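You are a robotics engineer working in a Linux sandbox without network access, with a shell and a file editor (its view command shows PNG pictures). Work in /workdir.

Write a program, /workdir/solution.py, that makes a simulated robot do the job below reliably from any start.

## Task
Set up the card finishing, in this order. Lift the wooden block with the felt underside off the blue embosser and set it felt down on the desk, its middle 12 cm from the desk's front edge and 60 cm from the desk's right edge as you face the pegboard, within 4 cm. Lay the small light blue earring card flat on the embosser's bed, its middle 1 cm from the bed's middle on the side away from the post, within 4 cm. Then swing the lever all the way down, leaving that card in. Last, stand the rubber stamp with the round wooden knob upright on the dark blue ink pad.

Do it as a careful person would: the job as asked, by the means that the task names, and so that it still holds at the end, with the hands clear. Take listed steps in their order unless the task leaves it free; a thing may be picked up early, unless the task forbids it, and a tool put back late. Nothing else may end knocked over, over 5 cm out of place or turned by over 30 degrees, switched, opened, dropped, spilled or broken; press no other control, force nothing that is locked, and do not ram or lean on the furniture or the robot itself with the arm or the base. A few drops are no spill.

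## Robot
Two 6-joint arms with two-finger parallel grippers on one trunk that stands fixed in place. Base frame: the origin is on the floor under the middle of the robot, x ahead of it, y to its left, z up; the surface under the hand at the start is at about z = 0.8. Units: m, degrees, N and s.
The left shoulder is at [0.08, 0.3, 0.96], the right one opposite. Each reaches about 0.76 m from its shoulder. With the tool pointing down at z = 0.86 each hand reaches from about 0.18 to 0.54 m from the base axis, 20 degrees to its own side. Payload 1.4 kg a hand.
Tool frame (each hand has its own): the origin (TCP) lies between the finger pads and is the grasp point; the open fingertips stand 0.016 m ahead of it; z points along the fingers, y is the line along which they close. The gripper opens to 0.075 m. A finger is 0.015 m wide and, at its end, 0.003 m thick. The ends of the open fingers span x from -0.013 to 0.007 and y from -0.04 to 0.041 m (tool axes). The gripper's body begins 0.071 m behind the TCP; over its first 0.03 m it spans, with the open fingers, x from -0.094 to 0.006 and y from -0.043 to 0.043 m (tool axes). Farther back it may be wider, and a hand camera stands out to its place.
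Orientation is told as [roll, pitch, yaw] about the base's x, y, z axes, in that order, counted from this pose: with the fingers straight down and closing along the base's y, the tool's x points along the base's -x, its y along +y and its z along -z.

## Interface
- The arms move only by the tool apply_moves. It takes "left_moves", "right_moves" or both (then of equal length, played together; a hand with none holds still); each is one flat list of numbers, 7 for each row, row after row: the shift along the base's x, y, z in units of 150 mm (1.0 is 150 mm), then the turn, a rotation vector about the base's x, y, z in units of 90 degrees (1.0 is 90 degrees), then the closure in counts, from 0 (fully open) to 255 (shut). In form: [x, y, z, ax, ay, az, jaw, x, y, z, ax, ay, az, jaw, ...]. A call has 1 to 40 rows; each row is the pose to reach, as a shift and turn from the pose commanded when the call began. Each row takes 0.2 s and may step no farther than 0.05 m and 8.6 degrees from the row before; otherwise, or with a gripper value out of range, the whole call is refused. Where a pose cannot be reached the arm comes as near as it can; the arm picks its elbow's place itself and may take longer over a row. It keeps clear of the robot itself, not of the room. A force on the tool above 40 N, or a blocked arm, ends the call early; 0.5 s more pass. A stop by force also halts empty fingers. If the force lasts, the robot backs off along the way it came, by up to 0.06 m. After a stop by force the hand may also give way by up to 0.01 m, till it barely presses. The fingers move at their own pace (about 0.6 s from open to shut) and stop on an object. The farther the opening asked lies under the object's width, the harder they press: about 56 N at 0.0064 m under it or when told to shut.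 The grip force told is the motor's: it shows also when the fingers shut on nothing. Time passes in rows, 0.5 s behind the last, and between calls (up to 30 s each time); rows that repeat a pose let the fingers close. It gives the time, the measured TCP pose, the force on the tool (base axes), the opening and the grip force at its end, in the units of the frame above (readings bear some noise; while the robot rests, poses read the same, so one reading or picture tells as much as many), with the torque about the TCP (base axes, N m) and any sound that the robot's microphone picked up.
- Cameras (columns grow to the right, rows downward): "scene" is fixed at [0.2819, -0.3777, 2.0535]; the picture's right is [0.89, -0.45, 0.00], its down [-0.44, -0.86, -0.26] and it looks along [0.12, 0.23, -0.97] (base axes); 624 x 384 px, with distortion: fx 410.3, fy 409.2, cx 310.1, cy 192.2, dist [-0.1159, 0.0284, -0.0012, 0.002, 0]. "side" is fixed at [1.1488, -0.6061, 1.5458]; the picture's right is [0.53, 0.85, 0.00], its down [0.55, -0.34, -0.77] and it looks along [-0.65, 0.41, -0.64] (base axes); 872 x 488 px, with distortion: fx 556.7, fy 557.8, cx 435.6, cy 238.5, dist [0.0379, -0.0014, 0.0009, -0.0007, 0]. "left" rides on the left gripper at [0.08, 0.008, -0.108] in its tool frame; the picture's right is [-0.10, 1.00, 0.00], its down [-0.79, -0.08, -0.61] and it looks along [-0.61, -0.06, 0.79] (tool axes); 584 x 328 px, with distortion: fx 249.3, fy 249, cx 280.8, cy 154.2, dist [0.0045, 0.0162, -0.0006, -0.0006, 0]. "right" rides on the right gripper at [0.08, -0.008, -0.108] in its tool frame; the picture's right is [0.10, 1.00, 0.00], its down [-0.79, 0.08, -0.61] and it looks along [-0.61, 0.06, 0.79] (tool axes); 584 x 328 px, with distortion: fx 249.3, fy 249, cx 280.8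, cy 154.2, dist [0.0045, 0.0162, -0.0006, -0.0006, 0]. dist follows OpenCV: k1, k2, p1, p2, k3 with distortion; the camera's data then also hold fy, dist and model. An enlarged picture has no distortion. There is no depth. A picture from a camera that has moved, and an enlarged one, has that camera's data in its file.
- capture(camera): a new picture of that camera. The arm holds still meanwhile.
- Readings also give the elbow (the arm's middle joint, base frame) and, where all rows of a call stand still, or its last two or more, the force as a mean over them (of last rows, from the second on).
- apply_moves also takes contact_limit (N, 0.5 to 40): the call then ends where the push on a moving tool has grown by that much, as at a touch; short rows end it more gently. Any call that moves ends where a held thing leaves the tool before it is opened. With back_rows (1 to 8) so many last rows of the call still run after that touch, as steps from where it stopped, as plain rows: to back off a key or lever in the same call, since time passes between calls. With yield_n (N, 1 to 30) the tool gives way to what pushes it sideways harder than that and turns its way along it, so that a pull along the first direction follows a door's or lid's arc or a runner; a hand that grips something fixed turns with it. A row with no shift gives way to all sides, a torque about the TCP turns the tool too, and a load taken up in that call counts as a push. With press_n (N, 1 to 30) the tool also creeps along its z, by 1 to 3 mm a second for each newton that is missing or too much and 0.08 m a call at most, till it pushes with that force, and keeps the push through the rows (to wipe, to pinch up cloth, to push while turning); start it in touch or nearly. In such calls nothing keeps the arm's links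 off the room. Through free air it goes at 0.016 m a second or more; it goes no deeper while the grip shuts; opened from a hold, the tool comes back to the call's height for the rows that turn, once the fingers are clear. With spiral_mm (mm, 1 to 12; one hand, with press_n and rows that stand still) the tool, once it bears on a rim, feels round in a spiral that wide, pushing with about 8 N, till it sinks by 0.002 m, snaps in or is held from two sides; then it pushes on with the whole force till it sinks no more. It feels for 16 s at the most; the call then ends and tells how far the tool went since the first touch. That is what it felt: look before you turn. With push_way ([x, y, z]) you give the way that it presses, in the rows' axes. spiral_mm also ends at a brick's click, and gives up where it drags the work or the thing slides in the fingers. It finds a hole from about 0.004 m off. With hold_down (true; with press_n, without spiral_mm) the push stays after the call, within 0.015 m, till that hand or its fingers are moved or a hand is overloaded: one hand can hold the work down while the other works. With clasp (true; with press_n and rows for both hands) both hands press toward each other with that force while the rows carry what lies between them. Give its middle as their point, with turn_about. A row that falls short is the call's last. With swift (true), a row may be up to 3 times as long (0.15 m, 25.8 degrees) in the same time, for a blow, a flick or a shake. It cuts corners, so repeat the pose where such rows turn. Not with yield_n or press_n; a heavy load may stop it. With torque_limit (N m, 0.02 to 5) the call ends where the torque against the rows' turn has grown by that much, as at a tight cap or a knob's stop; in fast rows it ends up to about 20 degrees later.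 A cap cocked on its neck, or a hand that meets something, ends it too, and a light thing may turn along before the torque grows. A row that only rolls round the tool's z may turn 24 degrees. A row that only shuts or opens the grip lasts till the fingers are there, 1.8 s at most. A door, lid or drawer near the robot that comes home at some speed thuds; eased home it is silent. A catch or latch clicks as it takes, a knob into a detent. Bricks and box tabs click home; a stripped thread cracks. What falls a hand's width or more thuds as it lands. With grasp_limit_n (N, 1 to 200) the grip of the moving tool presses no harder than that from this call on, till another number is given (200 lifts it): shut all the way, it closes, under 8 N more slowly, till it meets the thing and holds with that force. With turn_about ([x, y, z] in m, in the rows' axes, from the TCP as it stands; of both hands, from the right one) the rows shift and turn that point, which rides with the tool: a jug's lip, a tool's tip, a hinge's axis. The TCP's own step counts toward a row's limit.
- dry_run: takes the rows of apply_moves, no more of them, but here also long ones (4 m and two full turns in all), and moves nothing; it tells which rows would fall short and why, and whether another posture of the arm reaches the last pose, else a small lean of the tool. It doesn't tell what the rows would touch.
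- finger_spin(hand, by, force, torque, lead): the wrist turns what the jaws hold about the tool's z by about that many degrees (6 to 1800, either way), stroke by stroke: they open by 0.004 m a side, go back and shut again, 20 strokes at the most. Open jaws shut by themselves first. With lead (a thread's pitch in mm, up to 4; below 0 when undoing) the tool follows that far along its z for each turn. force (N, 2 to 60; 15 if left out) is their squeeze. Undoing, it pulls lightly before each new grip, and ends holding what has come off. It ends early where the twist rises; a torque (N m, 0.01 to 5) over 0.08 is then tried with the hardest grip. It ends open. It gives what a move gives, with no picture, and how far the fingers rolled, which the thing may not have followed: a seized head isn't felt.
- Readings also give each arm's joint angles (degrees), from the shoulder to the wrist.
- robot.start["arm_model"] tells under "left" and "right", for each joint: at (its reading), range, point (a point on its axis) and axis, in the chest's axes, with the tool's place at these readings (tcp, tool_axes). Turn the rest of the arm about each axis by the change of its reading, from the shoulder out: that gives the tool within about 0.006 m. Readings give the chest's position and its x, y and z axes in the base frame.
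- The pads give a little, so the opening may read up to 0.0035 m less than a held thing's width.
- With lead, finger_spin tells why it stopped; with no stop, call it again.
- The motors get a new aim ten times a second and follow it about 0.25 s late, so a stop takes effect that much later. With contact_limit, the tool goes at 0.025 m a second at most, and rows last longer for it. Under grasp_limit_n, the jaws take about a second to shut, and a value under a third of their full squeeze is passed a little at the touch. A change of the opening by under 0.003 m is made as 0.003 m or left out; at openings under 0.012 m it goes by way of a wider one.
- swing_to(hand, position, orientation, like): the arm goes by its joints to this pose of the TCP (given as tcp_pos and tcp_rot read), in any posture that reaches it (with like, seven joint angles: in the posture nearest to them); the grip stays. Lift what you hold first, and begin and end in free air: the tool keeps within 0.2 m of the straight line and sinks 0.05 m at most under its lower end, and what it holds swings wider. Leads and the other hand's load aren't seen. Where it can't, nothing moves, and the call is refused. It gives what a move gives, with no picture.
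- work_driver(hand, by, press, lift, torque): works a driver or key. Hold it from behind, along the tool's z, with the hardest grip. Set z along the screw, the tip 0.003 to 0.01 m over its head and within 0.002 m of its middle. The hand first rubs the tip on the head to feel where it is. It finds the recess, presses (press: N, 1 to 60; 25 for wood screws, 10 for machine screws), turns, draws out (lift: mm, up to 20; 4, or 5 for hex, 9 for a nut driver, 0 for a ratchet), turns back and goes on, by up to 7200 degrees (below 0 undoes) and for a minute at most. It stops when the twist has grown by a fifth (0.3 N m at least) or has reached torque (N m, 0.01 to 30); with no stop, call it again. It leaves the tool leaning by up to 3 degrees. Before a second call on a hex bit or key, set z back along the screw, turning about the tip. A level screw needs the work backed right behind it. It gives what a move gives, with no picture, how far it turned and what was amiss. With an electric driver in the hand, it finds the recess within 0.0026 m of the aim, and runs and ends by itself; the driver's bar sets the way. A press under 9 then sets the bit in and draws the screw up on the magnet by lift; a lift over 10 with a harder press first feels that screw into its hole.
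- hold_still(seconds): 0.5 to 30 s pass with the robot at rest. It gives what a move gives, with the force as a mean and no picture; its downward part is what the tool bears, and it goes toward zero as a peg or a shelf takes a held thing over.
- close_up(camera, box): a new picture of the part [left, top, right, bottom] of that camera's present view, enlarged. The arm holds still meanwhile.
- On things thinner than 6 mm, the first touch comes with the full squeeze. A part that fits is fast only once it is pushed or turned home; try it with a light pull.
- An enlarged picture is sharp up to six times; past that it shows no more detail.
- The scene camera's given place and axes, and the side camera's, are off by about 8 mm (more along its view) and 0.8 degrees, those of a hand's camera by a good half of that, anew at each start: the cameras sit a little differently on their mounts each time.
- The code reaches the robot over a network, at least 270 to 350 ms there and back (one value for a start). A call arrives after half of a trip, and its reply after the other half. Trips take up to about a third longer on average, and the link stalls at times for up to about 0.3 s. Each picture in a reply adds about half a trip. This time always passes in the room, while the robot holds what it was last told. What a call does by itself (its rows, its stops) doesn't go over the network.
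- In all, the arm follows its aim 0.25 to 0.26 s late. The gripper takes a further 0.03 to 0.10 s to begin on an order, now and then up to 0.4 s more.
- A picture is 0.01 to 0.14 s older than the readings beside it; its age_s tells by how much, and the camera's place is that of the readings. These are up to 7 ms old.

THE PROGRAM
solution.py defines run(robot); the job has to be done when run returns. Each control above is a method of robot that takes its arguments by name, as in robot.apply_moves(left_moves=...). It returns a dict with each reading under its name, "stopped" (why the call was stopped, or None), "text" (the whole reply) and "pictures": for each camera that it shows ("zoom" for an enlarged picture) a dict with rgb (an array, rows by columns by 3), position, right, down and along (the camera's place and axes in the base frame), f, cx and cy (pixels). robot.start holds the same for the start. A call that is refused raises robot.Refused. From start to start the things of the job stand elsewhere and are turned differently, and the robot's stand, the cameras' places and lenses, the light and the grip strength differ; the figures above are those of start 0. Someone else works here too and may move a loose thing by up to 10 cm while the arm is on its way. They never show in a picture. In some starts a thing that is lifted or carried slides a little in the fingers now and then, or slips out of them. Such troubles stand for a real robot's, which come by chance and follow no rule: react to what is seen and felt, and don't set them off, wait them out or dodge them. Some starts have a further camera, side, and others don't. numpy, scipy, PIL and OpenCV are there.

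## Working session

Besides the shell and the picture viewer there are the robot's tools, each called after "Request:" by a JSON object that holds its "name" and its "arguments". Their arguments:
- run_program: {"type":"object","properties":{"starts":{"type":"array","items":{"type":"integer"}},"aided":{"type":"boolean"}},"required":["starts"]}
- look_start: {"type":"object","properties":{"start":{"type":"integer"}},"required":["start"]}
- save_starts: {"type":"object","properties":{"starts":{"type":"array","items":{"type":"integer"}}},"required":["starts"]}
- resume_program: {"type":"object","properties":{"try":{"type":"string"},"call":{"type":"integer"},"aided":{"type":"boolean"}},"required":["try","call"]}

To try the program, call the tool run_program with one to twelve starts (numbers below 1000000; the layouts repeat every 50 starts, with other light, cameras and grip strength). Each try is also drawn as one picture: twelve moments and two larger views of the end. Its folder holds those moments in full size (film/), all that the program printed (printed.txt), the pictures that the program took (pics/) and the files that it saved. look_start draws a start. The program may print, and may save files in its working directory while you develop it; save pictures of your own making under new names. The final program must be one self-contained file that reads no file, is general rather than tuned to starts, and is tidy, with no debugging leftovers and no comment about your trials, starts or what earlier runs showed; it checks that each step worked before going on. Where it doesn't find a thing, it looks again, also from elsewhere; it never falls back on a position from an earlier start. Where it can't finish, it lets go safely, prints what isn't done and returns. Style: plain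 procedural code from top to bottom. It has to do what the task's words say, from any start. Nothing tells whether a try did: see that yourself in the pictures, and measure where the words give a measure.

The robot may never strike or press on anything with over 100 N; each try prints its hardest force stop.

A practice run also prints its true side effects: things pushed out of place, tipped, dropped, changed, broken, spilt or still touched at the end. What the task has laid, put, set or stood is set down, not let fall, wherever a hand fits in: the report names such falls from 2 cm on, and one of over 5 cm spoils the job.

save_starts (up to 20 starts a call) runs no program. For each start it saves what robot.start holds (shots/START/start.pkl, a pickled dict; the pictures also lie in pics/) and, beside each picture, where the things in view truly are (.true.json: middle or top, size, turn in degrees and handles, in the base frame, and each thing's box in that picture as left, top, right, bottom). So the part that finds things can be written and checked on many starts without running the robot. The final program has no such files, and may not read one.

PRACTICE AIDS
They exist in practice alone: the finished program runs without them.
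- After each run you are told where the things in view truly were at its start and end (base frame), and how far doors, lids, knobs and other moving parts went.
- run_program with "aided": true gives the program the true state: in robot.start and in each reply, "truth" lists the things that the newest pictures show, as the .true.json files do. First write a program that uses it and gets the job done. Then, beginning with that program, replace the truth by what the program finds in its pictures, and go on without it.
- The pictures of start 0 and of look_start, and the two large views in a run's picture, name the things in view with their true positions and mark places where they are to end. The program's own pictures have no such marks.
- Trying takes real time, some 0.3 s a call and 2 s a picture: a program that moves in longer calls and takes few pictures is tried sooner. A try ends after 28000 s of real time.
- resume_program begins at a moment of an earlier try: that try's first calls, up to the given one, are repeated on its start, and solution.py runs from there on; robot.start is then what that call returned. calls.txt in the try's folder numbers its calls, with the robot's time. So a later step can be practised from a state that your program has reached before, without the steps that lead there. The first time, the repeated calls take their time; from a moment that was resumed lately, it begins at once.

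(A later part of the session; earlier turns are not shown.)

```bash
cd /workdir && wc -l src/*.py && cat build.sh && cat src/a_head.py src/b_motion.py
```

```text
  123 src/a_head.py
  256 src/b_motion.py
  312 src/c_vision.py
  641 src/d_task.py
 1332 total
#!/bin/bash
cd /workdir; cat src/a_head.py src/b_motion.py src/c_vision.py src/d_task.py > solution.py
if [ "$1" != final ]; then cat dev/wrap.py >> solution.py; echo "$1" >> solution.py; fi
python3 -c "import ast;ast.parse(open('solution.py').read())"
"""Card finishing: block off the embosser, card in, lever down, stamp onto the ink pad.

The fixed camera gives the layout. The arms are soft and their readings are off by
up to some centimetres, so each grasp and push is aimed with that hand's own camera.
Lengths are in metres and angles in degrees.
"""
import contextlib
import itertools

import cv2
import numpy as np
from scipy.optimize import least_squares
from scipy.spatial.transform import Rotation

DESK_Z = 0.8
UP = np.array([0.0, 0.0, 1.0])
TIP = np.array([0.0, 0.0, 0.016])      # the fingertips in the tool frame
OPEN = 0.075

robot = None
now = {}        # the latest readings
aim = {}        # per hand: the commanded position and orientation
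jaw = {}        # per hand: the commanded opening
origin = {}     # per hand that holds something: the pose at which that can be put back
white = {}      # per camera: the logarithm of the desk's colour
mount = {}      # per hand: how far its camera sits from the given place (tool frame)
world = {}      # where the desk's edges and the things were last seen


# ---------------------------------------------------------------- geometry

def turn(vector):
    """Rotation matrix of a rotation vector."""
    return cv2.Rodrigues(np.radians(np.asarray(vector, float)))[0]


def turn_vector(matrix):
    return Rotation.from_matrix(matrix).as_rotvec(degrees=True)


def heading(yaw):
    return np.array([np.cos(np.radians(yaw)), np.sin(np.radians(yaw)), 0.0])


def half_turn(angle):
    """The same line's angle between -90 and 90."""
    return (angle + 90) % 180 - 90


def apart(a, b):
    """Horizontal distance."""
    return float(np.hypot(a[0] - b[0], a[1] - b[1]))


def at_height(point, z):
    return np.array([point[0], point[1], z])


def placed(thing, points):
    """Points of a thing's own frame in the base frame."""
    return thing['at'] + points @ turn([0, 0, thing['yaw']]).T


def pose(hand):
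    """Measured position and orientation of the tool."""
    rot = Rotation.from_euler('xyz', now[hand + '_tcp_rot'], degrees=True).as_matrix()
    return np.array(now[hand + '_tcp_pos']), rot @ np.diag([-1.0, 1.0, -1.0])


def down(yaw, lean=0):
    """Fingers down and leaning toward yaw; the camera looks that way too."""
    return turn([0, 0, yaw]) @ turn([0, -lean, 0]) @ np.diag([-1.0, 1.0, -1.0])


def sideways(yaw, dip):
    """Fingers toward yaw, dipping below the level, one above the other; the camera is on their left."""
    return down(yaw, 90 - dip) @ turn([0, 0, 90])


def rounded_box(size, centre, radius=0.0, pitch=0.0):
    """Points that span a box with rounded edges."""
    corners = np.array(list(itertools.product((-1, 1), repeat=3))) * (np.array(size) / 2 - radius)
    if radius:
        ways = np.array([w for w in itertools.product(range(-2, 3), repeat=3) if any(w)], float)
        ways /= np.linalg.norm(ways, axis=1, keepdims=True)
        corners = (corners[:, None] + radius * ways).reshape(-1, 3)
    return np.unique(corners.round(5), axis=0) @ turn([0, pitch, 0]).T + centre


# The embosser's frame: origin under the middle of its plate, x toward the post.
BED_Z = 0.012
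PIVOT = np.array([0.051, 0.0, 0.030])
HANDLE = rounded_box((0.033, 0.030, 0.0105), (-0.004, 0, 0.1215), 0.0035, 49)
RIDGE = HANDLE[HANDLE[:, 2].argmax()] * [1, 0, 1]
CARD_SPOT = np.array([-0.015, 0.0, BED_Z])      # 1 cm from the bed's middle, away from the post

# Each thing as convex parts with their colours, standing on z = 0, long side along x.
SHAPES = {
    'card': [('light blue', rounded_box((0.060, 0.045, 0.001), (0, 0, 0.0005)))],
    'block': [('wood', rounded_box((0.070, 0.040, 0.023), (0, 0, 0.0225), 0.004))],
    'pad': [('dark blue', rounded_box((0.081, 0.057, 0.013), (0, 0, 0.0065), 0.003))],
    'stamp': [('wood', rounded_box((0.058, 0.029, 0.011), (0, 0, 0.013), 0.002)),
              ('wood', rounded_box((0.030, 0.030, 0.030), (0, 0, 0.063), 0.015)),
              ('wood', rounded_box((0.014, 0.014, 0.050), (0, 0, 0.038), 0.007))],
    'embosser': [('blue', rounded_box((0.130, 0.144, BED_Z), (0, 0, BED_Z / 2), 0.002)),
                 ('black', HANDLE)],
}

# A finger's cross sections: z, its reach along -x, its thickness (tool frame).
FINGER = [(0.016, -0.006, 0.003), (0.0, -0.017, 0.007), (-0.033, -0.044, 0.022), (-0.06, -0.095, 0.03)]

# The room that each thing takes: boxes by their low and high corners, in its own frame.
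BOXES = {
    'embosser': [((-0.065, -0.072, 0), (0.065, 0.072, BED_Z)), ((0.005, -0.02, 0.03), (0.065, 0.02, 0.09)),
                 ((-0.02, -0.016, 0.09), (0.04, 0.016, 0.138))],
    'card': [((-0.03, -0.023, 0), (0.03, 0.023, 0.001))],
    'block': [((-0.035, -0.02, 0), (0.035, 0.02, 0.034))],
    'pad': [((-0.043, -0.03, 0), (0.043, 0.03, 0.015))],
    'stamp': [((-0.031, -0.016, 0), (0.031, 0.016, 0.02)), ((-0.015, -0.015, 0.02), (0.015, 0.015, 0.078))],
}
OBSTACLES = ['embosser', 'block', 'pad', 'stamp']


# ---------------------------------------------------------------- the arms

STIFFNESS = np.array([60, 85, 1, 80, 10.5, 10, 10])         # N m a radian
FRICTION = np.array([0.2, 0.8, 0, 0.5, 0.3, 0.3, 0.5])      # how far each joint trails its command
WELL_BENT = 35      # with a straighter elbow, the joints' friction reads as a great force


def call(control, **arguments):
    reply = getattr(robot, control)(**arguments)
    now.update(reply)
    return reply


def joints(hand):
    return np.array(now[hand + '_joint angles'], float)


def chain(hand, angles):
    """The tool's position and orientation at these joint angles, and each joint's axis and a point on it."""
    model = robot.start['arm_model'][hand]
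    rot, offset = np.transpose(robot.start['chest axes']), np.array(robot.start['chest position'])
    axes, points = [], []
    for axis, point, change in zip(np.array(model['axis']), np.array(model['point']), angles - model['at']):
        axes.append(rot @ axis)
        points.append(offset + rot @ point)
        step = turn(axis * change)
        offset, rot = offset + rot @ (point - step @ point), rot @ step
    return offset + rot @ model['tcp'], rot @ np.transpose(model['tool_axes']), np.array(axes), np.array(points)


def solve(hand, position, rot):
    """Joint angles for a pose, and the least room that a joint has left.

    Where the pose is out of reach, the angles come as near as they can and the room is -1.
    """
    model = robot.start['arm_model'][hand]
    low, high = np.array(model['range'], float).T
    low[3] = 20
    angles = np.array([bearing(hand, position) * np.sign(model['axis'][0][2]), 30, 0, 90, 30, 90, 0], float)
    for _ in range(60):
        reached, turned, axes, points = chain(hand, angles)
        miss = np.r_[position - reached, 0.2 * np.radians(turn_vector(rot @ turned.T))]
        if np.linalg.norm(miss) < 1e-4:
            return angles, np.minimum(angles - low, high - angles)[high > low].min()
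        jacobian = np.c_[np.cross(axes, reached - points), 0.2 * axes].T
        jacobian *= np.where(miss @ jacobian > 0, angles < high, angles > low)      # without joints at their limits
        damping = (1e-5 + 0.2 * miss @ miss) * np.eye(6)
        step = np.degrees(jacobian.T @ np.linalg.solve(jacobian @ jacobian.T + damping, miss))
        angles = np.clip(angles + step * 25 / max(25, np.abs(step).max()), low, high)
    return angles, -1


def drawn_in(hand, position, rot):
    """Joint angles for a pose in free air, which is drawn toward the shoulder till the elbow is well bent."""
    for distance in np.arange(0, 0.15, 0.005):
        angles = solve(hand, position - distance * heading(bearing(hand, position)), rot)[0]
        if angles[3] > WELL_BENT:
            break
    return angles


def shoulder(hand):
    return np.add(robot.start['chest position'], robot.start['arm_model'][hand]['point'][0])


def bearing(hand, point):
    """The direction from the shoulder to a point."""
    x, y = point[:2] - shoulder(hand)[:2]
    return np.degrees(np.arctan2(y, x))


def play(hand, path, hold=3, **options):
    """Sends the tool along a list of poses and keeps track of the commanded pose."""
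    path = list(path) + [path[-1]] * hold
    closure = round(255 * (1 - jaw[hand] / OPEN))
    while path:
        position, rot = aim[hand]
        rows = []
        while path and len(rows) < 40 and np.linalg.norm(turn_vector(path[0][1] @ rot.T)) < 160:
            aim[hand] = path.pop(0)
            rows.append([*(aim[hand][0] - position) / 0.15, *turn_vector(aim[hand][1] @ rot.T) / 90, closure])
        try:
            reply = call('apply_moves', **{hand + '_moves': [float(v) for row in rows for v in row]}, **options)
        except robot.Refused:
            aim[hand] = position, rot
            raise
        if reply['stopped']:
            aim[hand] = pose(hand)
            if 'left the tool' in reply['stopped']:
                origin.pop(hand, None)
            raise RuntimeError(reply['stopped'])
        if 'out of reach' in reply['text']:
            raise RuntimeError('the arm fell short of a pose')


def eased(count):
    return (1 - np.cos(np.pi * np.arange(1, count + 1) / count)) / 2


def line(hand, position, rot, step):
    """Rows from the commanded pose straight to another, gently started and ended."""
    start, start_rot = aim[hand]
    rotation = turn_vector(rot @ start_rot.T)
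    count = int(1.6 * max(np.linalg.norm(position - start) / step, np.linalg.norm(rotation) / 8)) + 1
    return [(start + share * (position - start), turn(share * rotation) @ start_rot) for share in eased(count)]


def move(hand, position, rot, step=0.03, within=None):
    """Goes straight to a pose, leading each joint by its friction; with within, till the reading is that near."""
    goal, room = solve(hand, position, rot)
    if room == -1:
        raise RuntimeError('a pose is out of reach')
    for attempt in range(4):
        way = np.sign(goal - joints(hand)) * (np.abs(goal - joints(hand)) > 0.12)
        lead = way * FRICTION
        if attempt:
            trail = solve(hand, *aim[hand])[0] - joints(hand)
            lead = np.where(way == 0, trail, way * np.maximum(FRICTION, way * trail))
        play(hand, line(hand, *chain(hand, goal + lead)[:2], step))
        if within is None or np.linalg.norm(pose(hand)[0] - position) < within:
            return


def swing(hand, position, rot):
    """A long move through free air by the joints, never dipping under the straight line."""
    start, (goal, room) = solve(hand, *aim[hand])[0], solve(hand, position, rot)
    if room == -1:
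        raise RuntimeError('a pose is out of reach')
    for count in itertools.count(3, 2):
        path = [aim[hand]]
        for share in eased(count):
            point, turned = chain(hand, start + share * (goal - start))[:2]
            path.append((at_height(point, max(point[2], (1 - share) * aim[hand][0][2] + share * position[2])), turned))
        if all(np.linalg.norm(b[0] - a[0]) < 0.045 and np.linalg.norm(turn_vector(b[1] @ a[1].T)) < 8.3
               for a, b in zip(path, path[1:])):
            return play(hand, path[1:])


def reset_aim(hand):
    """Pressing and stops shift the commanded pose by an unknown amount; this makes it the measured pose."""
    measured = pose(hand)
    call('swing_to', hand=hand, position=now[hand + '_tcp_pos'], orientation=now[hand + '_tcp_rot'],
         like=now[hand + '_joint angles'])
    aim[hand] = measured


def grip(hand, opening, force=200):
    jaw[hand] = opening
    play(hand, [aim[hand]], hold=0, grasp_limit_n=force)


def holds(hand, width):
    return abs(now[hand + '_finger_gap'] - width) < 0.007 and now[hand + '_gripper_force'] > 4


def set_down(hand, position, rot):
    """Lowers what the hand holds till it stands, then takes the push off."""
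    for depth in (0.01, 0.02, 0.03, 0.04):
        move(hand, position - depth * UP, rot, step=0.005)
        if pose(hand)[0][2] > position[2] - depth + 0.006:
            return play(hand, line(hand, *pose(hand), 0.005))
    raise RuntimeError('nothing took the weight')


def box_distance(points, names):
    """Distance of points from the named things, below 0 inside them."""
    least = np.full(points.shape[:-1], 1.0)
    for name in names:
        if world.get(name):
            local = (points - world[name]['at']) @ turn([0, 0, world[name]['yaw']])
            for low, high in BOXES[name]:
                out = np.maximum(low - local, local - high)
                least = np.minimum(least, np.linalg.norm(np.maximum(out, 0), axis=-1) + np.minimum(out.max(axis=-1), 0))
    return least


def hand_points(opening):
    """Points all over the fingers, the gripper's body and its camera, in the tool frame."""
    heights, backs, thicknesses = np.array(FINGER)[::-1].T
    points = [(x, side * (opening / 2 + y), z) for z in np.linspace(-0.06, 0.005, 6) for side in (-1, 1)
              for x in np.linspace(np.interp(z, heights, backs), 0.006, 4)
              for y in (0, np.interp(z, heights, thicknesses))]
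    points += itertools.product(np.linspace(-0.094, 0.006, 6), np.linspace(-0.05, 0.05, 6), (-0.07, -0.1))
    points += itertools.product(np.linspace(0.03, 0.105, 4), (-0.025, 0, 0.025), (-0.097, -0.135))
    return np.array(points)


def in_reach(hand, position, rot):
    angles, room = solve(hand, position, rot)
    return room > 5 and angles[3] > WELL_BENT


def fits(hand, points, rot, opening, avoid, back=0.08):
    """Whether the hand gets to the points in this orientation, from farther back, clear of the named things."""
    stations = [point - distance * rot[:, 2] for point in points for distance in (0, back)]
    beyond = [point + 0.008 * heading(bearing(hand, point)) for point in points]
    return (all(box_distance(station + hand_points(opening) @ rot.T, avoid).min() > 0.006 for station in stations)
            and all(in_reach(hand, station, rot) for station in stations + beyond))


def choose(hand, points, orientations, opening, avoid, back=0.08):
    for rot in orientations:
        if fits(hand, points, rot, opening, avoid, back):
            return rot
    raise RuntimeError('no way to get the hand there')


def rise(hand, height):
    """Draws the hand back along its fingers, then up, as well as it can reach."""
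    position, rot = pose(hand)
    back = position - rot[:, 2] * min(0.06, (height - position[2]) / max(-rot[2, 2], 0.1))
    for point in (back, at_height(back, height)):
        if pose(hand)[0][2] < height - 0.01:
            play(hand, line(hand, *chain(hand, drawn_in(hand, point, rot))[:2], 0.025))


def travel(hand, position, rot):
    """Gets the empty hand to a pose above the desk, over whatever stands in the way."""
    body = hand_points(OPEN)
    here = pose(hand)
    low = min(here[0][2], position[2])
    for height in (low, max(low, DESK_Z + 0.12), max(low, DESK_Z + 0.2)):
        raised = [drawn_in(hand, at_height(p, max(p[2], height)), r) for p, r in (here, (position, rot))]
        angles = [joints(hand), *raised, solve(hand, position, rot)[0]]
        swept = np.array([point + body @ turned.T for a, b in zip(angles, angles[1:])
                          for point, turned, _, _ in (chain(hand, a + s * (b - a)) for s in np.linspace(0, 1, 12))])
        if swept[12:24, :, 2].min() > DESK_Z + 0.02 and box_distance(swept[12:24], OBSTACLES).min() > 0.03:
            break
    for station in angles[1:]:
        if np.abs(station - joints(hand)).max() > 3 or station is angles[-1]:
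            swing(hand, *chain(hand, station)[:2])


def park(hand):
    """Takes the arm beside the robot, out of the fixed camera's way."""
    yaw = 80 * np.sign(shoulder(hand)[1])
    place = at_height(shoulder(hand) + 0.3 * heading(yaw), DESK_Z + 0.2)
    if apart(pose(hand)[0], place) > 0.03:
        rise(hand, DESK_Z + 0.13)
        travel(hand, place, down(yaw, 10))


def way_round(start, goal, avoid, margin):
    """The point to head for on the desk so as to get from start to goal past the named things."""
    edge = front_x(start[1])
    vias = [at_height((edge + x, y), DESK_Z) for x in np.arange(0.045, 0.27, 0.01)
            for y in np.arange(min(start[1], goal[1]) - 0.08, max(start[1], goal[1]) + 0.08, 0.01)]
    vias = np.array([at_height(goal, DESK_Z)] + [via for via in vias if apart(via, start) > 0.03])
    cost = 0.02 * (np.arange(len(vias)) > 0)
    for end in (start, goal):
        legs = at_height(end, DESK_Z) - vias
        crowding = np.maximum(margin - box_distance(vias + np.linspace(0, 1, 40)[:, None, None] * legs, avoid), 0)
        cost += np.linalg.norm(legs, axis=1) * (1 + 400 * crowding.mean(axis=0))
    return at_height(vias[cost.argmin()], goal[2])
```

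```bash
cd /workdir && cat src/c_vision.py
```

```text
# ---------------------------------------------------------------- pictures

def project(picture, points):
    """Pixels of points in the base frame; far outside the picture where they can't be seen."""
    axes = np.array([picture['right'], picture['down'], picture['along']])
    local = (points - np.array(picture['position'])) @ axes.T
    depth = np.maximum(local[..., 2], 1e-3)
    x, y = np.clip(local[..., 0] / depth, -2, 2), np.clip(local[..., 1] / depth, -2, 2)
    k1, k2, p1, p2, k3 = picture.get('dist', np.zeros(5))
    r2 = x * x + y * y
    radial = np.where(r2 < 2.2, 1 + r2 * (k1 + r2 * (k2 + r2 * k3)), 3)
    u = x * radial + 2 * p1 * x * y + p2 * (r2 + 2 * x * x)
    v = y * radial + 2 * p2 * x * y + p1 * (r2 + 2 * y * y)
    return np.stack([picture['f'] * u + picture['cx'],
                     picture.get('fy', picture['f']) * v + picture['cy']], axis=-1)


def sample(image, pixels):
    return cv2.remap(image, pixels.astype(np.float32), None, cv2.INTER_LINEAR)


def fill(shape, outlines):
    """Mask of the convex hulls of some sets of pixels."""
    mask = np.zeros(shape[:2], np.uint8)
    for pixels in outlines:
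        hull = cv2.convexHull(np.round(pixels * 16).astype(np.int32))
        cv2.fillConvexPoly(mask, hull, 1, shift=4)
    return mask


def ramp(value, zero, one):
    return np.clip((value - zero) / (one - zero), 0, 1)


def desk_colour(rgb):
    """The desk is the brightest large area of a picture."""
    image = cv2.GaussianBlur(rgb.astype(np.float32), (0, 0), 1.0)
    grey = image.mean(axis=2)
    bright = grey >= np.percentile(grey, 75)
    usable = (grey > 0.75 * np.percentile(grey, 85)) & (image.max(axis=2) < 250)
    colour = np.median(np.log(image[usable if usable.sum() > 500 else bright] + 8), axis=0)
    return colour - colour.mean() + np.log(np.median(grey[bright]) + 8)


def finger_parts(hand, sections):
    """The two fingers as they stand now, in the tool frame."""
    half = max(now[hand + '_finger_gap'], 0) / 2
    return [np.array([(x, side * (half + y), z) for z, back, thickness in sections
                      for x in (0.006, back) for y in (0, thickness)]) for side in (-1, 1)]


def measure_mount(picture, hand):
    """Where the hand's camera really sits, from where it sees the two fingertips."""
    grid = np.array(list(itertools.product(np.arange(-22, 22.5, 0.5), repeat=2)))
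    position, rot = pose(hand)
    shifts = []
    for finger in finger_parts(hand, FINGER[:2]):
        points, normals, _ = outline_points(picture, [('black', finger)], lambda p: position + p @ rot.T)
        pixels = project(picture, position + points @ rot.T)
        near_tip = pixels[:, 1] < pixels[:, 1].min() + 22
        pixels, normals = pixels[near_tip] + grid[:, None], 1.5 * normals[near_tip]
        contrast = sample(picture['tone'], pixels + normals) / (sample(picture['tone'], pixels - normals) + 0.1)
        score = np.tanh(np.log(contrast.mean(axis=2) + 0.01) / 0.25).mean(axis=1)
        if score.max() < 0.5:
            return None
        shifts.append(grid[score.argmax()])
    if np.abs(shifts[0] - shifts[1]).max() > 12:
        return None
    tips = position + np.array([part.mean(axis=0) for part in finger_parts(hand, FINGER[:2])]) @ rot.T
    target = project(picture, tips) + shifts
    return least_squares(lambda d: np.r_[(project(picture, tips - rot @ d) - target).ravel(), d / 0.006],
                         np.zeros(3), x_scale=0.001).x


def read_colours(picture, camera):
    """Adds to a picture how well each pixel matches each colour, and which pixels show the room."""
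    picture = dict(picture, camera=camera)
    image = cv2.GaussianBlur(picture['rgb'].astype(np.float32), (0, 0), 0.9)
    red, green, blue = np.moveaxis(np.log(image + 8) - white[camera].astype(np.float32), 2, 0)
    light = picture['light'] = (red + green + blue) / 3
    picture['tone'] = np.sqrt(image)
    bluish = ramp(blue - red, -0.08, 0.25) * ramp(blue - red, 1.0, 0.8) * (image[..., 0] < 248)
    picture['light blue'] = bluish * ramp(light, -1.5, -1.2)
    picture['blue'] = np.maximum(ramp(blue - red, -0.05, 0.08) * ramp(light, -0.25, -0.5),
                                 0.7 * ramp(blue - red, -0.3, -0.15) * ramp(light, -0.9, -1.2))
    picture['dark blue'] = bluish * ramp(light, -0.2, -0.5) * ramp(blue - green, 0.06, 0.18)
    picture['wood'] = (ramp(red - blue, 0.15, 0.38) * ramp(green - blue, 0.06, 0.17)
                       * ramp(red - green - 0.16 * (red - blue), -0.02, 0.02))
    picture['black'] = ramp(light, -0.6, -1.0) * ramp(green - red, 0.12, 0.04) * ramp(red - blue, 0.4, 0.25)
    picture['free'] = np.ones(light.shape, np.float32)
    if camera in ('left', 'right'):
        if mount.get(camera) is None and now[camera + '_finger_gap'] > 0.03:
            mount[camera] = measure_mount(picture, camera)
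        picture['tcp'], rot = pose(camera)
        if mount.get(camera) is not None:
            picture['position'] = picture['position'] + rot @ mount[camera]
        fingers = fill(light.shape, [project(picture, picture['tcp'] + part @ rot.T)
                                     for part in finger_parts(camera, FINGER)])
        fingers[int(0.72 * len(fingers)):] = 1
        picture['free'] -= cv2.dilate(fingers, np.ones((9, 9), np.uint8))
    return picture


def top_view(picture, image, xs, ys, z):
    """An image as seen from above on the level z; rows go along x and columns along y."""
    x, y = np.meshgrid(xs, ys, indexing='ij')
    return sample(image, project(picture, np.dstack([x, y, np.full(x.shape, z)])))


def search(picture, name, near, reach, yaws):
    """Best place and turn of a thing's outline around a point, and its score from 0 to 1."""
    colour = SHAPES[name][0][0]
    parts = [points for part_colour, points in SHAPES[name] if part_colour == colour]
    cell, eye = 0.002, np.array(picture['position'])
    level = near[2] + parts[0][:, 2].max()
    templates = []
    for yaw in yaws:
        rays = [near + points @ turn([0, 0, yaw]).T - eye for points in parts]
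        templates.append([(eye + ray * ((level - eye[2]) / np.minimum(ray[:, 2:], -0.02)) - near)[:, 1::-1] / cell
                          for ray in rays])
    half = int(min(max(np.abs(part).max() for template in templates for part in template), 90)) + 6
    steps = (np.ones(2) * reach / cell).astype(int)
    xs, ys = (near[i] + cell * np.arange(-half - steps[i], half + steps[i] + 1) for i in (0, 1))
    match = np.maximum(picture[colour], picture['wood'] * 0.8 * (name == 'embosser'))
    view = top_view(picture, (match - 0.5) * picture['free'], xs, ys, level)
    best = (-1, near, 0)
    for yaw, template in zip(yaws, templates):
        inside = fill((2 * half + 1,) * 2, [part + half for part in template])
        ring = cv2.dilate(inside, np.ones((9, 9), np.uint8)) - inside
        kernel = (inside / inside.sum() - ring / max(ring.sum(), 1)).astype(np.float32)
        _, score, _, (column, row) = cv2.minMaxLoc(cv2.matchTemplate(view, kernel, cv2.TM_CCORR))
        if score > best[0]:
            best = (score, near + cell * np.array([row - steps[0], column - steps[1], 0]), yaw)
    return best


def outline_points(picture, parts, place):
    """Points along the visible outline of the parts: in the thing's frame, their outward ways, their colours."""
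    hulls = []
    for _, points in parts:
        pixels = project(picture, place(points)).astype(np.float32)
        order = cv2.convexHull(pixels, returnPoints=False).ravel()
        hulls.append((points[order], pixels[order]))
    points, normals, colours = [], [], []
    for index, (corners, pixels) in enumerate(hulls):
        sides = np.roll(pixels, -1, axis=0) - pixels
        lengths = np.linalg.norm(sides, axis=1)
        ends = np.cumsum(lengths)
        for distance in (np.arange(64) + 0.5) / 64 * ends[-1]:
            i = np.searchsorted(ends, distance)
            share = 1 - (ends[i] - distance) / lengths[i]
            pixel = tuple(map(float, pixels[i] + share * sides[i]))
            if all(cv2.pointPolygonTest(other, pixel, True) < -2 for _, other in hulls[index + 1:]) and all(
                    cv2.pointPolygonTest(other, pixel, True) < -2
                    for (colour, _), (_, other) in zip(parts, hulls[:index]) if colour == parts[index][0]):
                points.append(corners[i] + share * (corners[(i + 1) % len(corners)] - corners[i]))
                normals.append(np.array([sides[i, 1], -sides[i, 0]]) / lengths[i])
                colours.append(parts[index][0])
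    return np.array(points), np.array(normals), np.array(colours)


def fit(picture, parts, start, yaw, height_doubt, slack):
    """Fits a thing's outline to the picture's edges.

    A hand's camera is also allowed a tilt about the tool, so that the result is
    the thing's true offset from the tool, added to the tool's reading.
    """
    centre = picture.get('tcp', start)
    doubt = np.array([1, 1, height_doubt, 90, 3.5, 3.5, 0.6] if 'tcp' in picture
                     else [1, 1, 1e-4, 90, 0.01, 0.01, 1.0])
    first = np.r_[start, yaw, 0, 0, 0]

    def place(points, state):
        return centre + (state[:3] + points @ turn([0, 0, state[3]]).T - centre) @ turn([*state[4:6], 0]).T

    state = first
    per_metre = picture['f'] / np.linalg.norm(start - picture['position'])
    for window in [w for w in (0.03, 0.02, 0.014, 0.009, 0.006, 0.004, 0.0025, 0.0025) if w <= slack]:
        points, normals, colours = outline_points(picture, parts, lambda p: place(p, state))
        pixels = project(picture, place(points, state))
        span = max(3, int(window * per_metre))
        steps = np.arange(-span - 3, span + 4)
        across = pixels[:, None] + steps[:, None] * normals[:, None]
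        tone = sample(picture['tone'], across)
        match = sum(sample(picture[c], across) * (colours == c)[:, None] for c in set(colours))
        free = sample(picture['free'], across)
        drop = np.clip(match[:, :-6] - match[:, 6:], 0, 1) * (free[:, :-6] * free[:, 6:] > 0.99)
        edge = np.linalg.norm(tone[:, 4:-2] - tone[:, 2:-4], axis=2)
        strength = drop * np.sqrt(edge) * np.exp(-0.5 * (steps[3:-3] / span) ** 2)
        peak = strength.argmax(axis=1)
        good = drop[np.arange(len(peak)), peak] > 0.3
        if good.sum() < 12:
            return None
        weight = edge ** 3 * (np.abs(np.arange(2 * span + 1) - peak[:, None]) <= 2) + 1e-9
        edges = pixels + normals * ((weight * steps[3:-3]).sum(axis=1) / weight.sum(axis=1))[:, None]

        def misses(trial):
            return ((project(picture, place(points, trial)) - edges) * normals).sum(axis=1)[good] + trial[6]

        def cost(trial):
            miss = misses(trial) / (span / 3)
            return np.r_[0.6 * np.sign(miss) * np.sqrt(np.log1p(miss ** 2)), (trial - first) / doubt]

        state = least_squares(cost, state, x_scale=[1e-3] * 3 + [1] * 4, max_nfev=12).x
    agreeing = np.sum(np.abs(misses(state)) < max(1.5, 0.0012 * per_metre))
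    visible = max(np.sum(free[:, span + 3] > 0.99), 1)
    return dict(at=state[:3], yaw=state[3], tilt=state[4:6],
                agree=agreeing / visible, visible=visible / len(points))


def best_of(fits):
    return max(fits, key=lambda found: found['agree'] ** 2 * found['visible'], default=None)


def locate(picture, name, near, reach, height_doubt=0.008):
    """The thing's place ('at', under its middle) and 'yaw' in a picture, or None."""
    yaws = np.arange(-40, 41, 5) if name == 'embosser' else np.arange(-90, 90, 7.5)
    score, start, yaw = search(picture, name, np.asarray(near, float), reach, yaws)
    if apart(start, near) > 0.02:
        score, start, yaw = search(picture, name, start, 0.02, yaws)
    starts = [(start, yaw)] if score > 0.25 else []
    if starts and name in ('card', 'pad'):      # nearly square, so a quarter turn may look as good at first
        starts += [(start, yaw + 90), search(picture, name, start, 0.03, yaw + np.arange(75, 106, 7.5))[1:]]
    if world.get(name) and apart(world[name]['at'], near) < 0.01:
        starts.append((near, world[name]['yaw']))
    slacks = (0.009, 0.03) if name == 'embosser' and 'tcp' in picture else (0.009,)
    fits = [fit(picture, SHAPES[name], *start, height_doubt, slack) for start in starts for slack in slacks]
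    return best_of(found for found in fits if found and found['agree'] > 0.55 and found['visible'] > 0.4)


def locate_tilted(picture, name, near):
    """Finds a thing close to a hand that leans much more than its readings tell."""
    fits = []
    for tilt in itertools.product((-5, 0, 5), repeat=2):
        found = locate(levelled(picture, tilt), name, near, 0.05)
        if found:
            fits.append(dict(found, tilt=found['tilt'] + tilt))
    return best_of(fits)


def without(picture, *names):
    """The picture with some known things masked out."""
    outlines = [project(picture, placed(world[name], 1.1 * rounded_box(np.subtract(high, low), np.add(low, high) / 2)))
                for name in names if world.get(name) for low, high in BOXES[name]]
    return dict(picture, free=picture['free'] * (1 - fill(picture['free'].shape, outlines)))


def unhidden(picture, name):
    """The picture without what may hide a thing or be taken for it."""
    if name == 'pad':
        wood = cv2.dilate((picture['wood'] > 0.5).astype(np.uint8), np.ones((3, 3), np.uint8))
        picture = dict(picture, free=picture['free'] * (1 - wood))
    return without(picture, *{'card': ['embosser', 'pad'], 'pad': ['embosser'], 'stamp': ['block']}.get(name, []))


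def levelled(picture, tilt):
    """A hand's picture with a tilt about the tool taken out."""
    back = turn([*tilt, 0]).T
    return dict(picture, position=picture['tcp'] + back @ (picture['position'] - picture['tcp']),
                **{axis: back @ picture[axis] for axis in ('right', 'down', 'along')})


def card_on_plate(picture, embosser):
    """The card as a sharp light rectangle on the embosser's glossy plate, or None."""
    picture, steps = levelled(picture, embosser['tilt']), np.arange(-0.12, 0.12, 0.001)
    best = (0.55, None)
    for yaw in range(0, 180, 5):
        grid = placed(embosser, BED_Z * UP) + steps[:, None, None] * heading(yaw) + steps[:, None] * heading(yaw + 90)
        pixels = project(picture, grid)
        light, score = sample(picture['light'], pixels), 0
        for axis, half, side in ((0, 30, (45, 1)), (1, 22, (1, 60))):
            rise = cv2.blur(np.tanh((np.roll(light, -2, axis) - np.roll(light, 2, axis)) / 0.2), side)
            score = score + (np.roll(rise, half, axis) - np.roll(rise, -half, axis)) / 4
        score *= cv2.blur(sample(picture['light blue'], pixels), (45, 60)) > 0.3
        score *= np.abs((grid - embosser['at']) @ turn([0, 0, embosser['yaw']])).max(axis=2) < 0.06
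        if score.max() > best[0]:
            best = (score.max(), dict(at=grid.reshape(-1, 3)[score.argmax()], yaw=yaw, score=score.max()))
    return best[1]


def desk_edge(picture, start, way, length, reach):
    """The desk's straight edge near a line, which has the desk on its left.

    Gives a point of the edge and its direction, or None.
    """
    along, across = np.arange(0, length, 0.004), np.arange(-reach, reach, 0.001)
    inward = np.cross(UP, way)
    pixels = project(picture, start + along[:, None, None] * way + across[:, None] * inward)
    light, free = sample(picture['light'], pixels), sample(picture['free'], pixels) > 0.99
    rise = np.zeros(light.shape)
    rise[:, 4:-4] = np.tanh((light[:, 8:] - light[:, :-8]) / 0.7) * (free[:, 8:] & free[:, :-8])
    rise *= np.roll(light, -8, axis=1) > -0.9
    rows, best = np.arange(len(along))[:, None], (0, None)
    for slope in np.arange(-0.1, 0.1, 0.002 / length):
        columns = np.arange(len(across)) + np.round(slope * (along - length / 2) / 0.001).astype(int)[:, None]
        columns = columns.clip(0, len(across) - 1)
        total = rise[rows, columns].sum(axis=0)
        if total.max() > best[0]:
            best = (total.max(), columns[:, total.argmax()])
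    if best[0] < 12:
        return None
    columns = (best[1][:, None] + np.arange(-5, 6)).clip(1, len(across) - 2)
    shine = np.exp(light)
    steepness = np.maximum(shine[rows, columns + 1] - shine[rows, columns - 1], 1e-6) ** 3
    offsets = (steepness * across[columns]).sum(axis=1) / steepness.sum(axis=1)
    good = rise[rows[:, 0], best[1]] > 0.4
    middle = along[good].mean()
    offset, slope = least_squares(lambda line: (line[0] + line[1] * (along - middle) - offsets)[good],
                                  [np.median(offsets[good]), 0], loss='soft_l1', f_scale=0.001).x
    return start + middle * way + offset * inward, (way + slope * inward) / np.hypot(1, slope)
```

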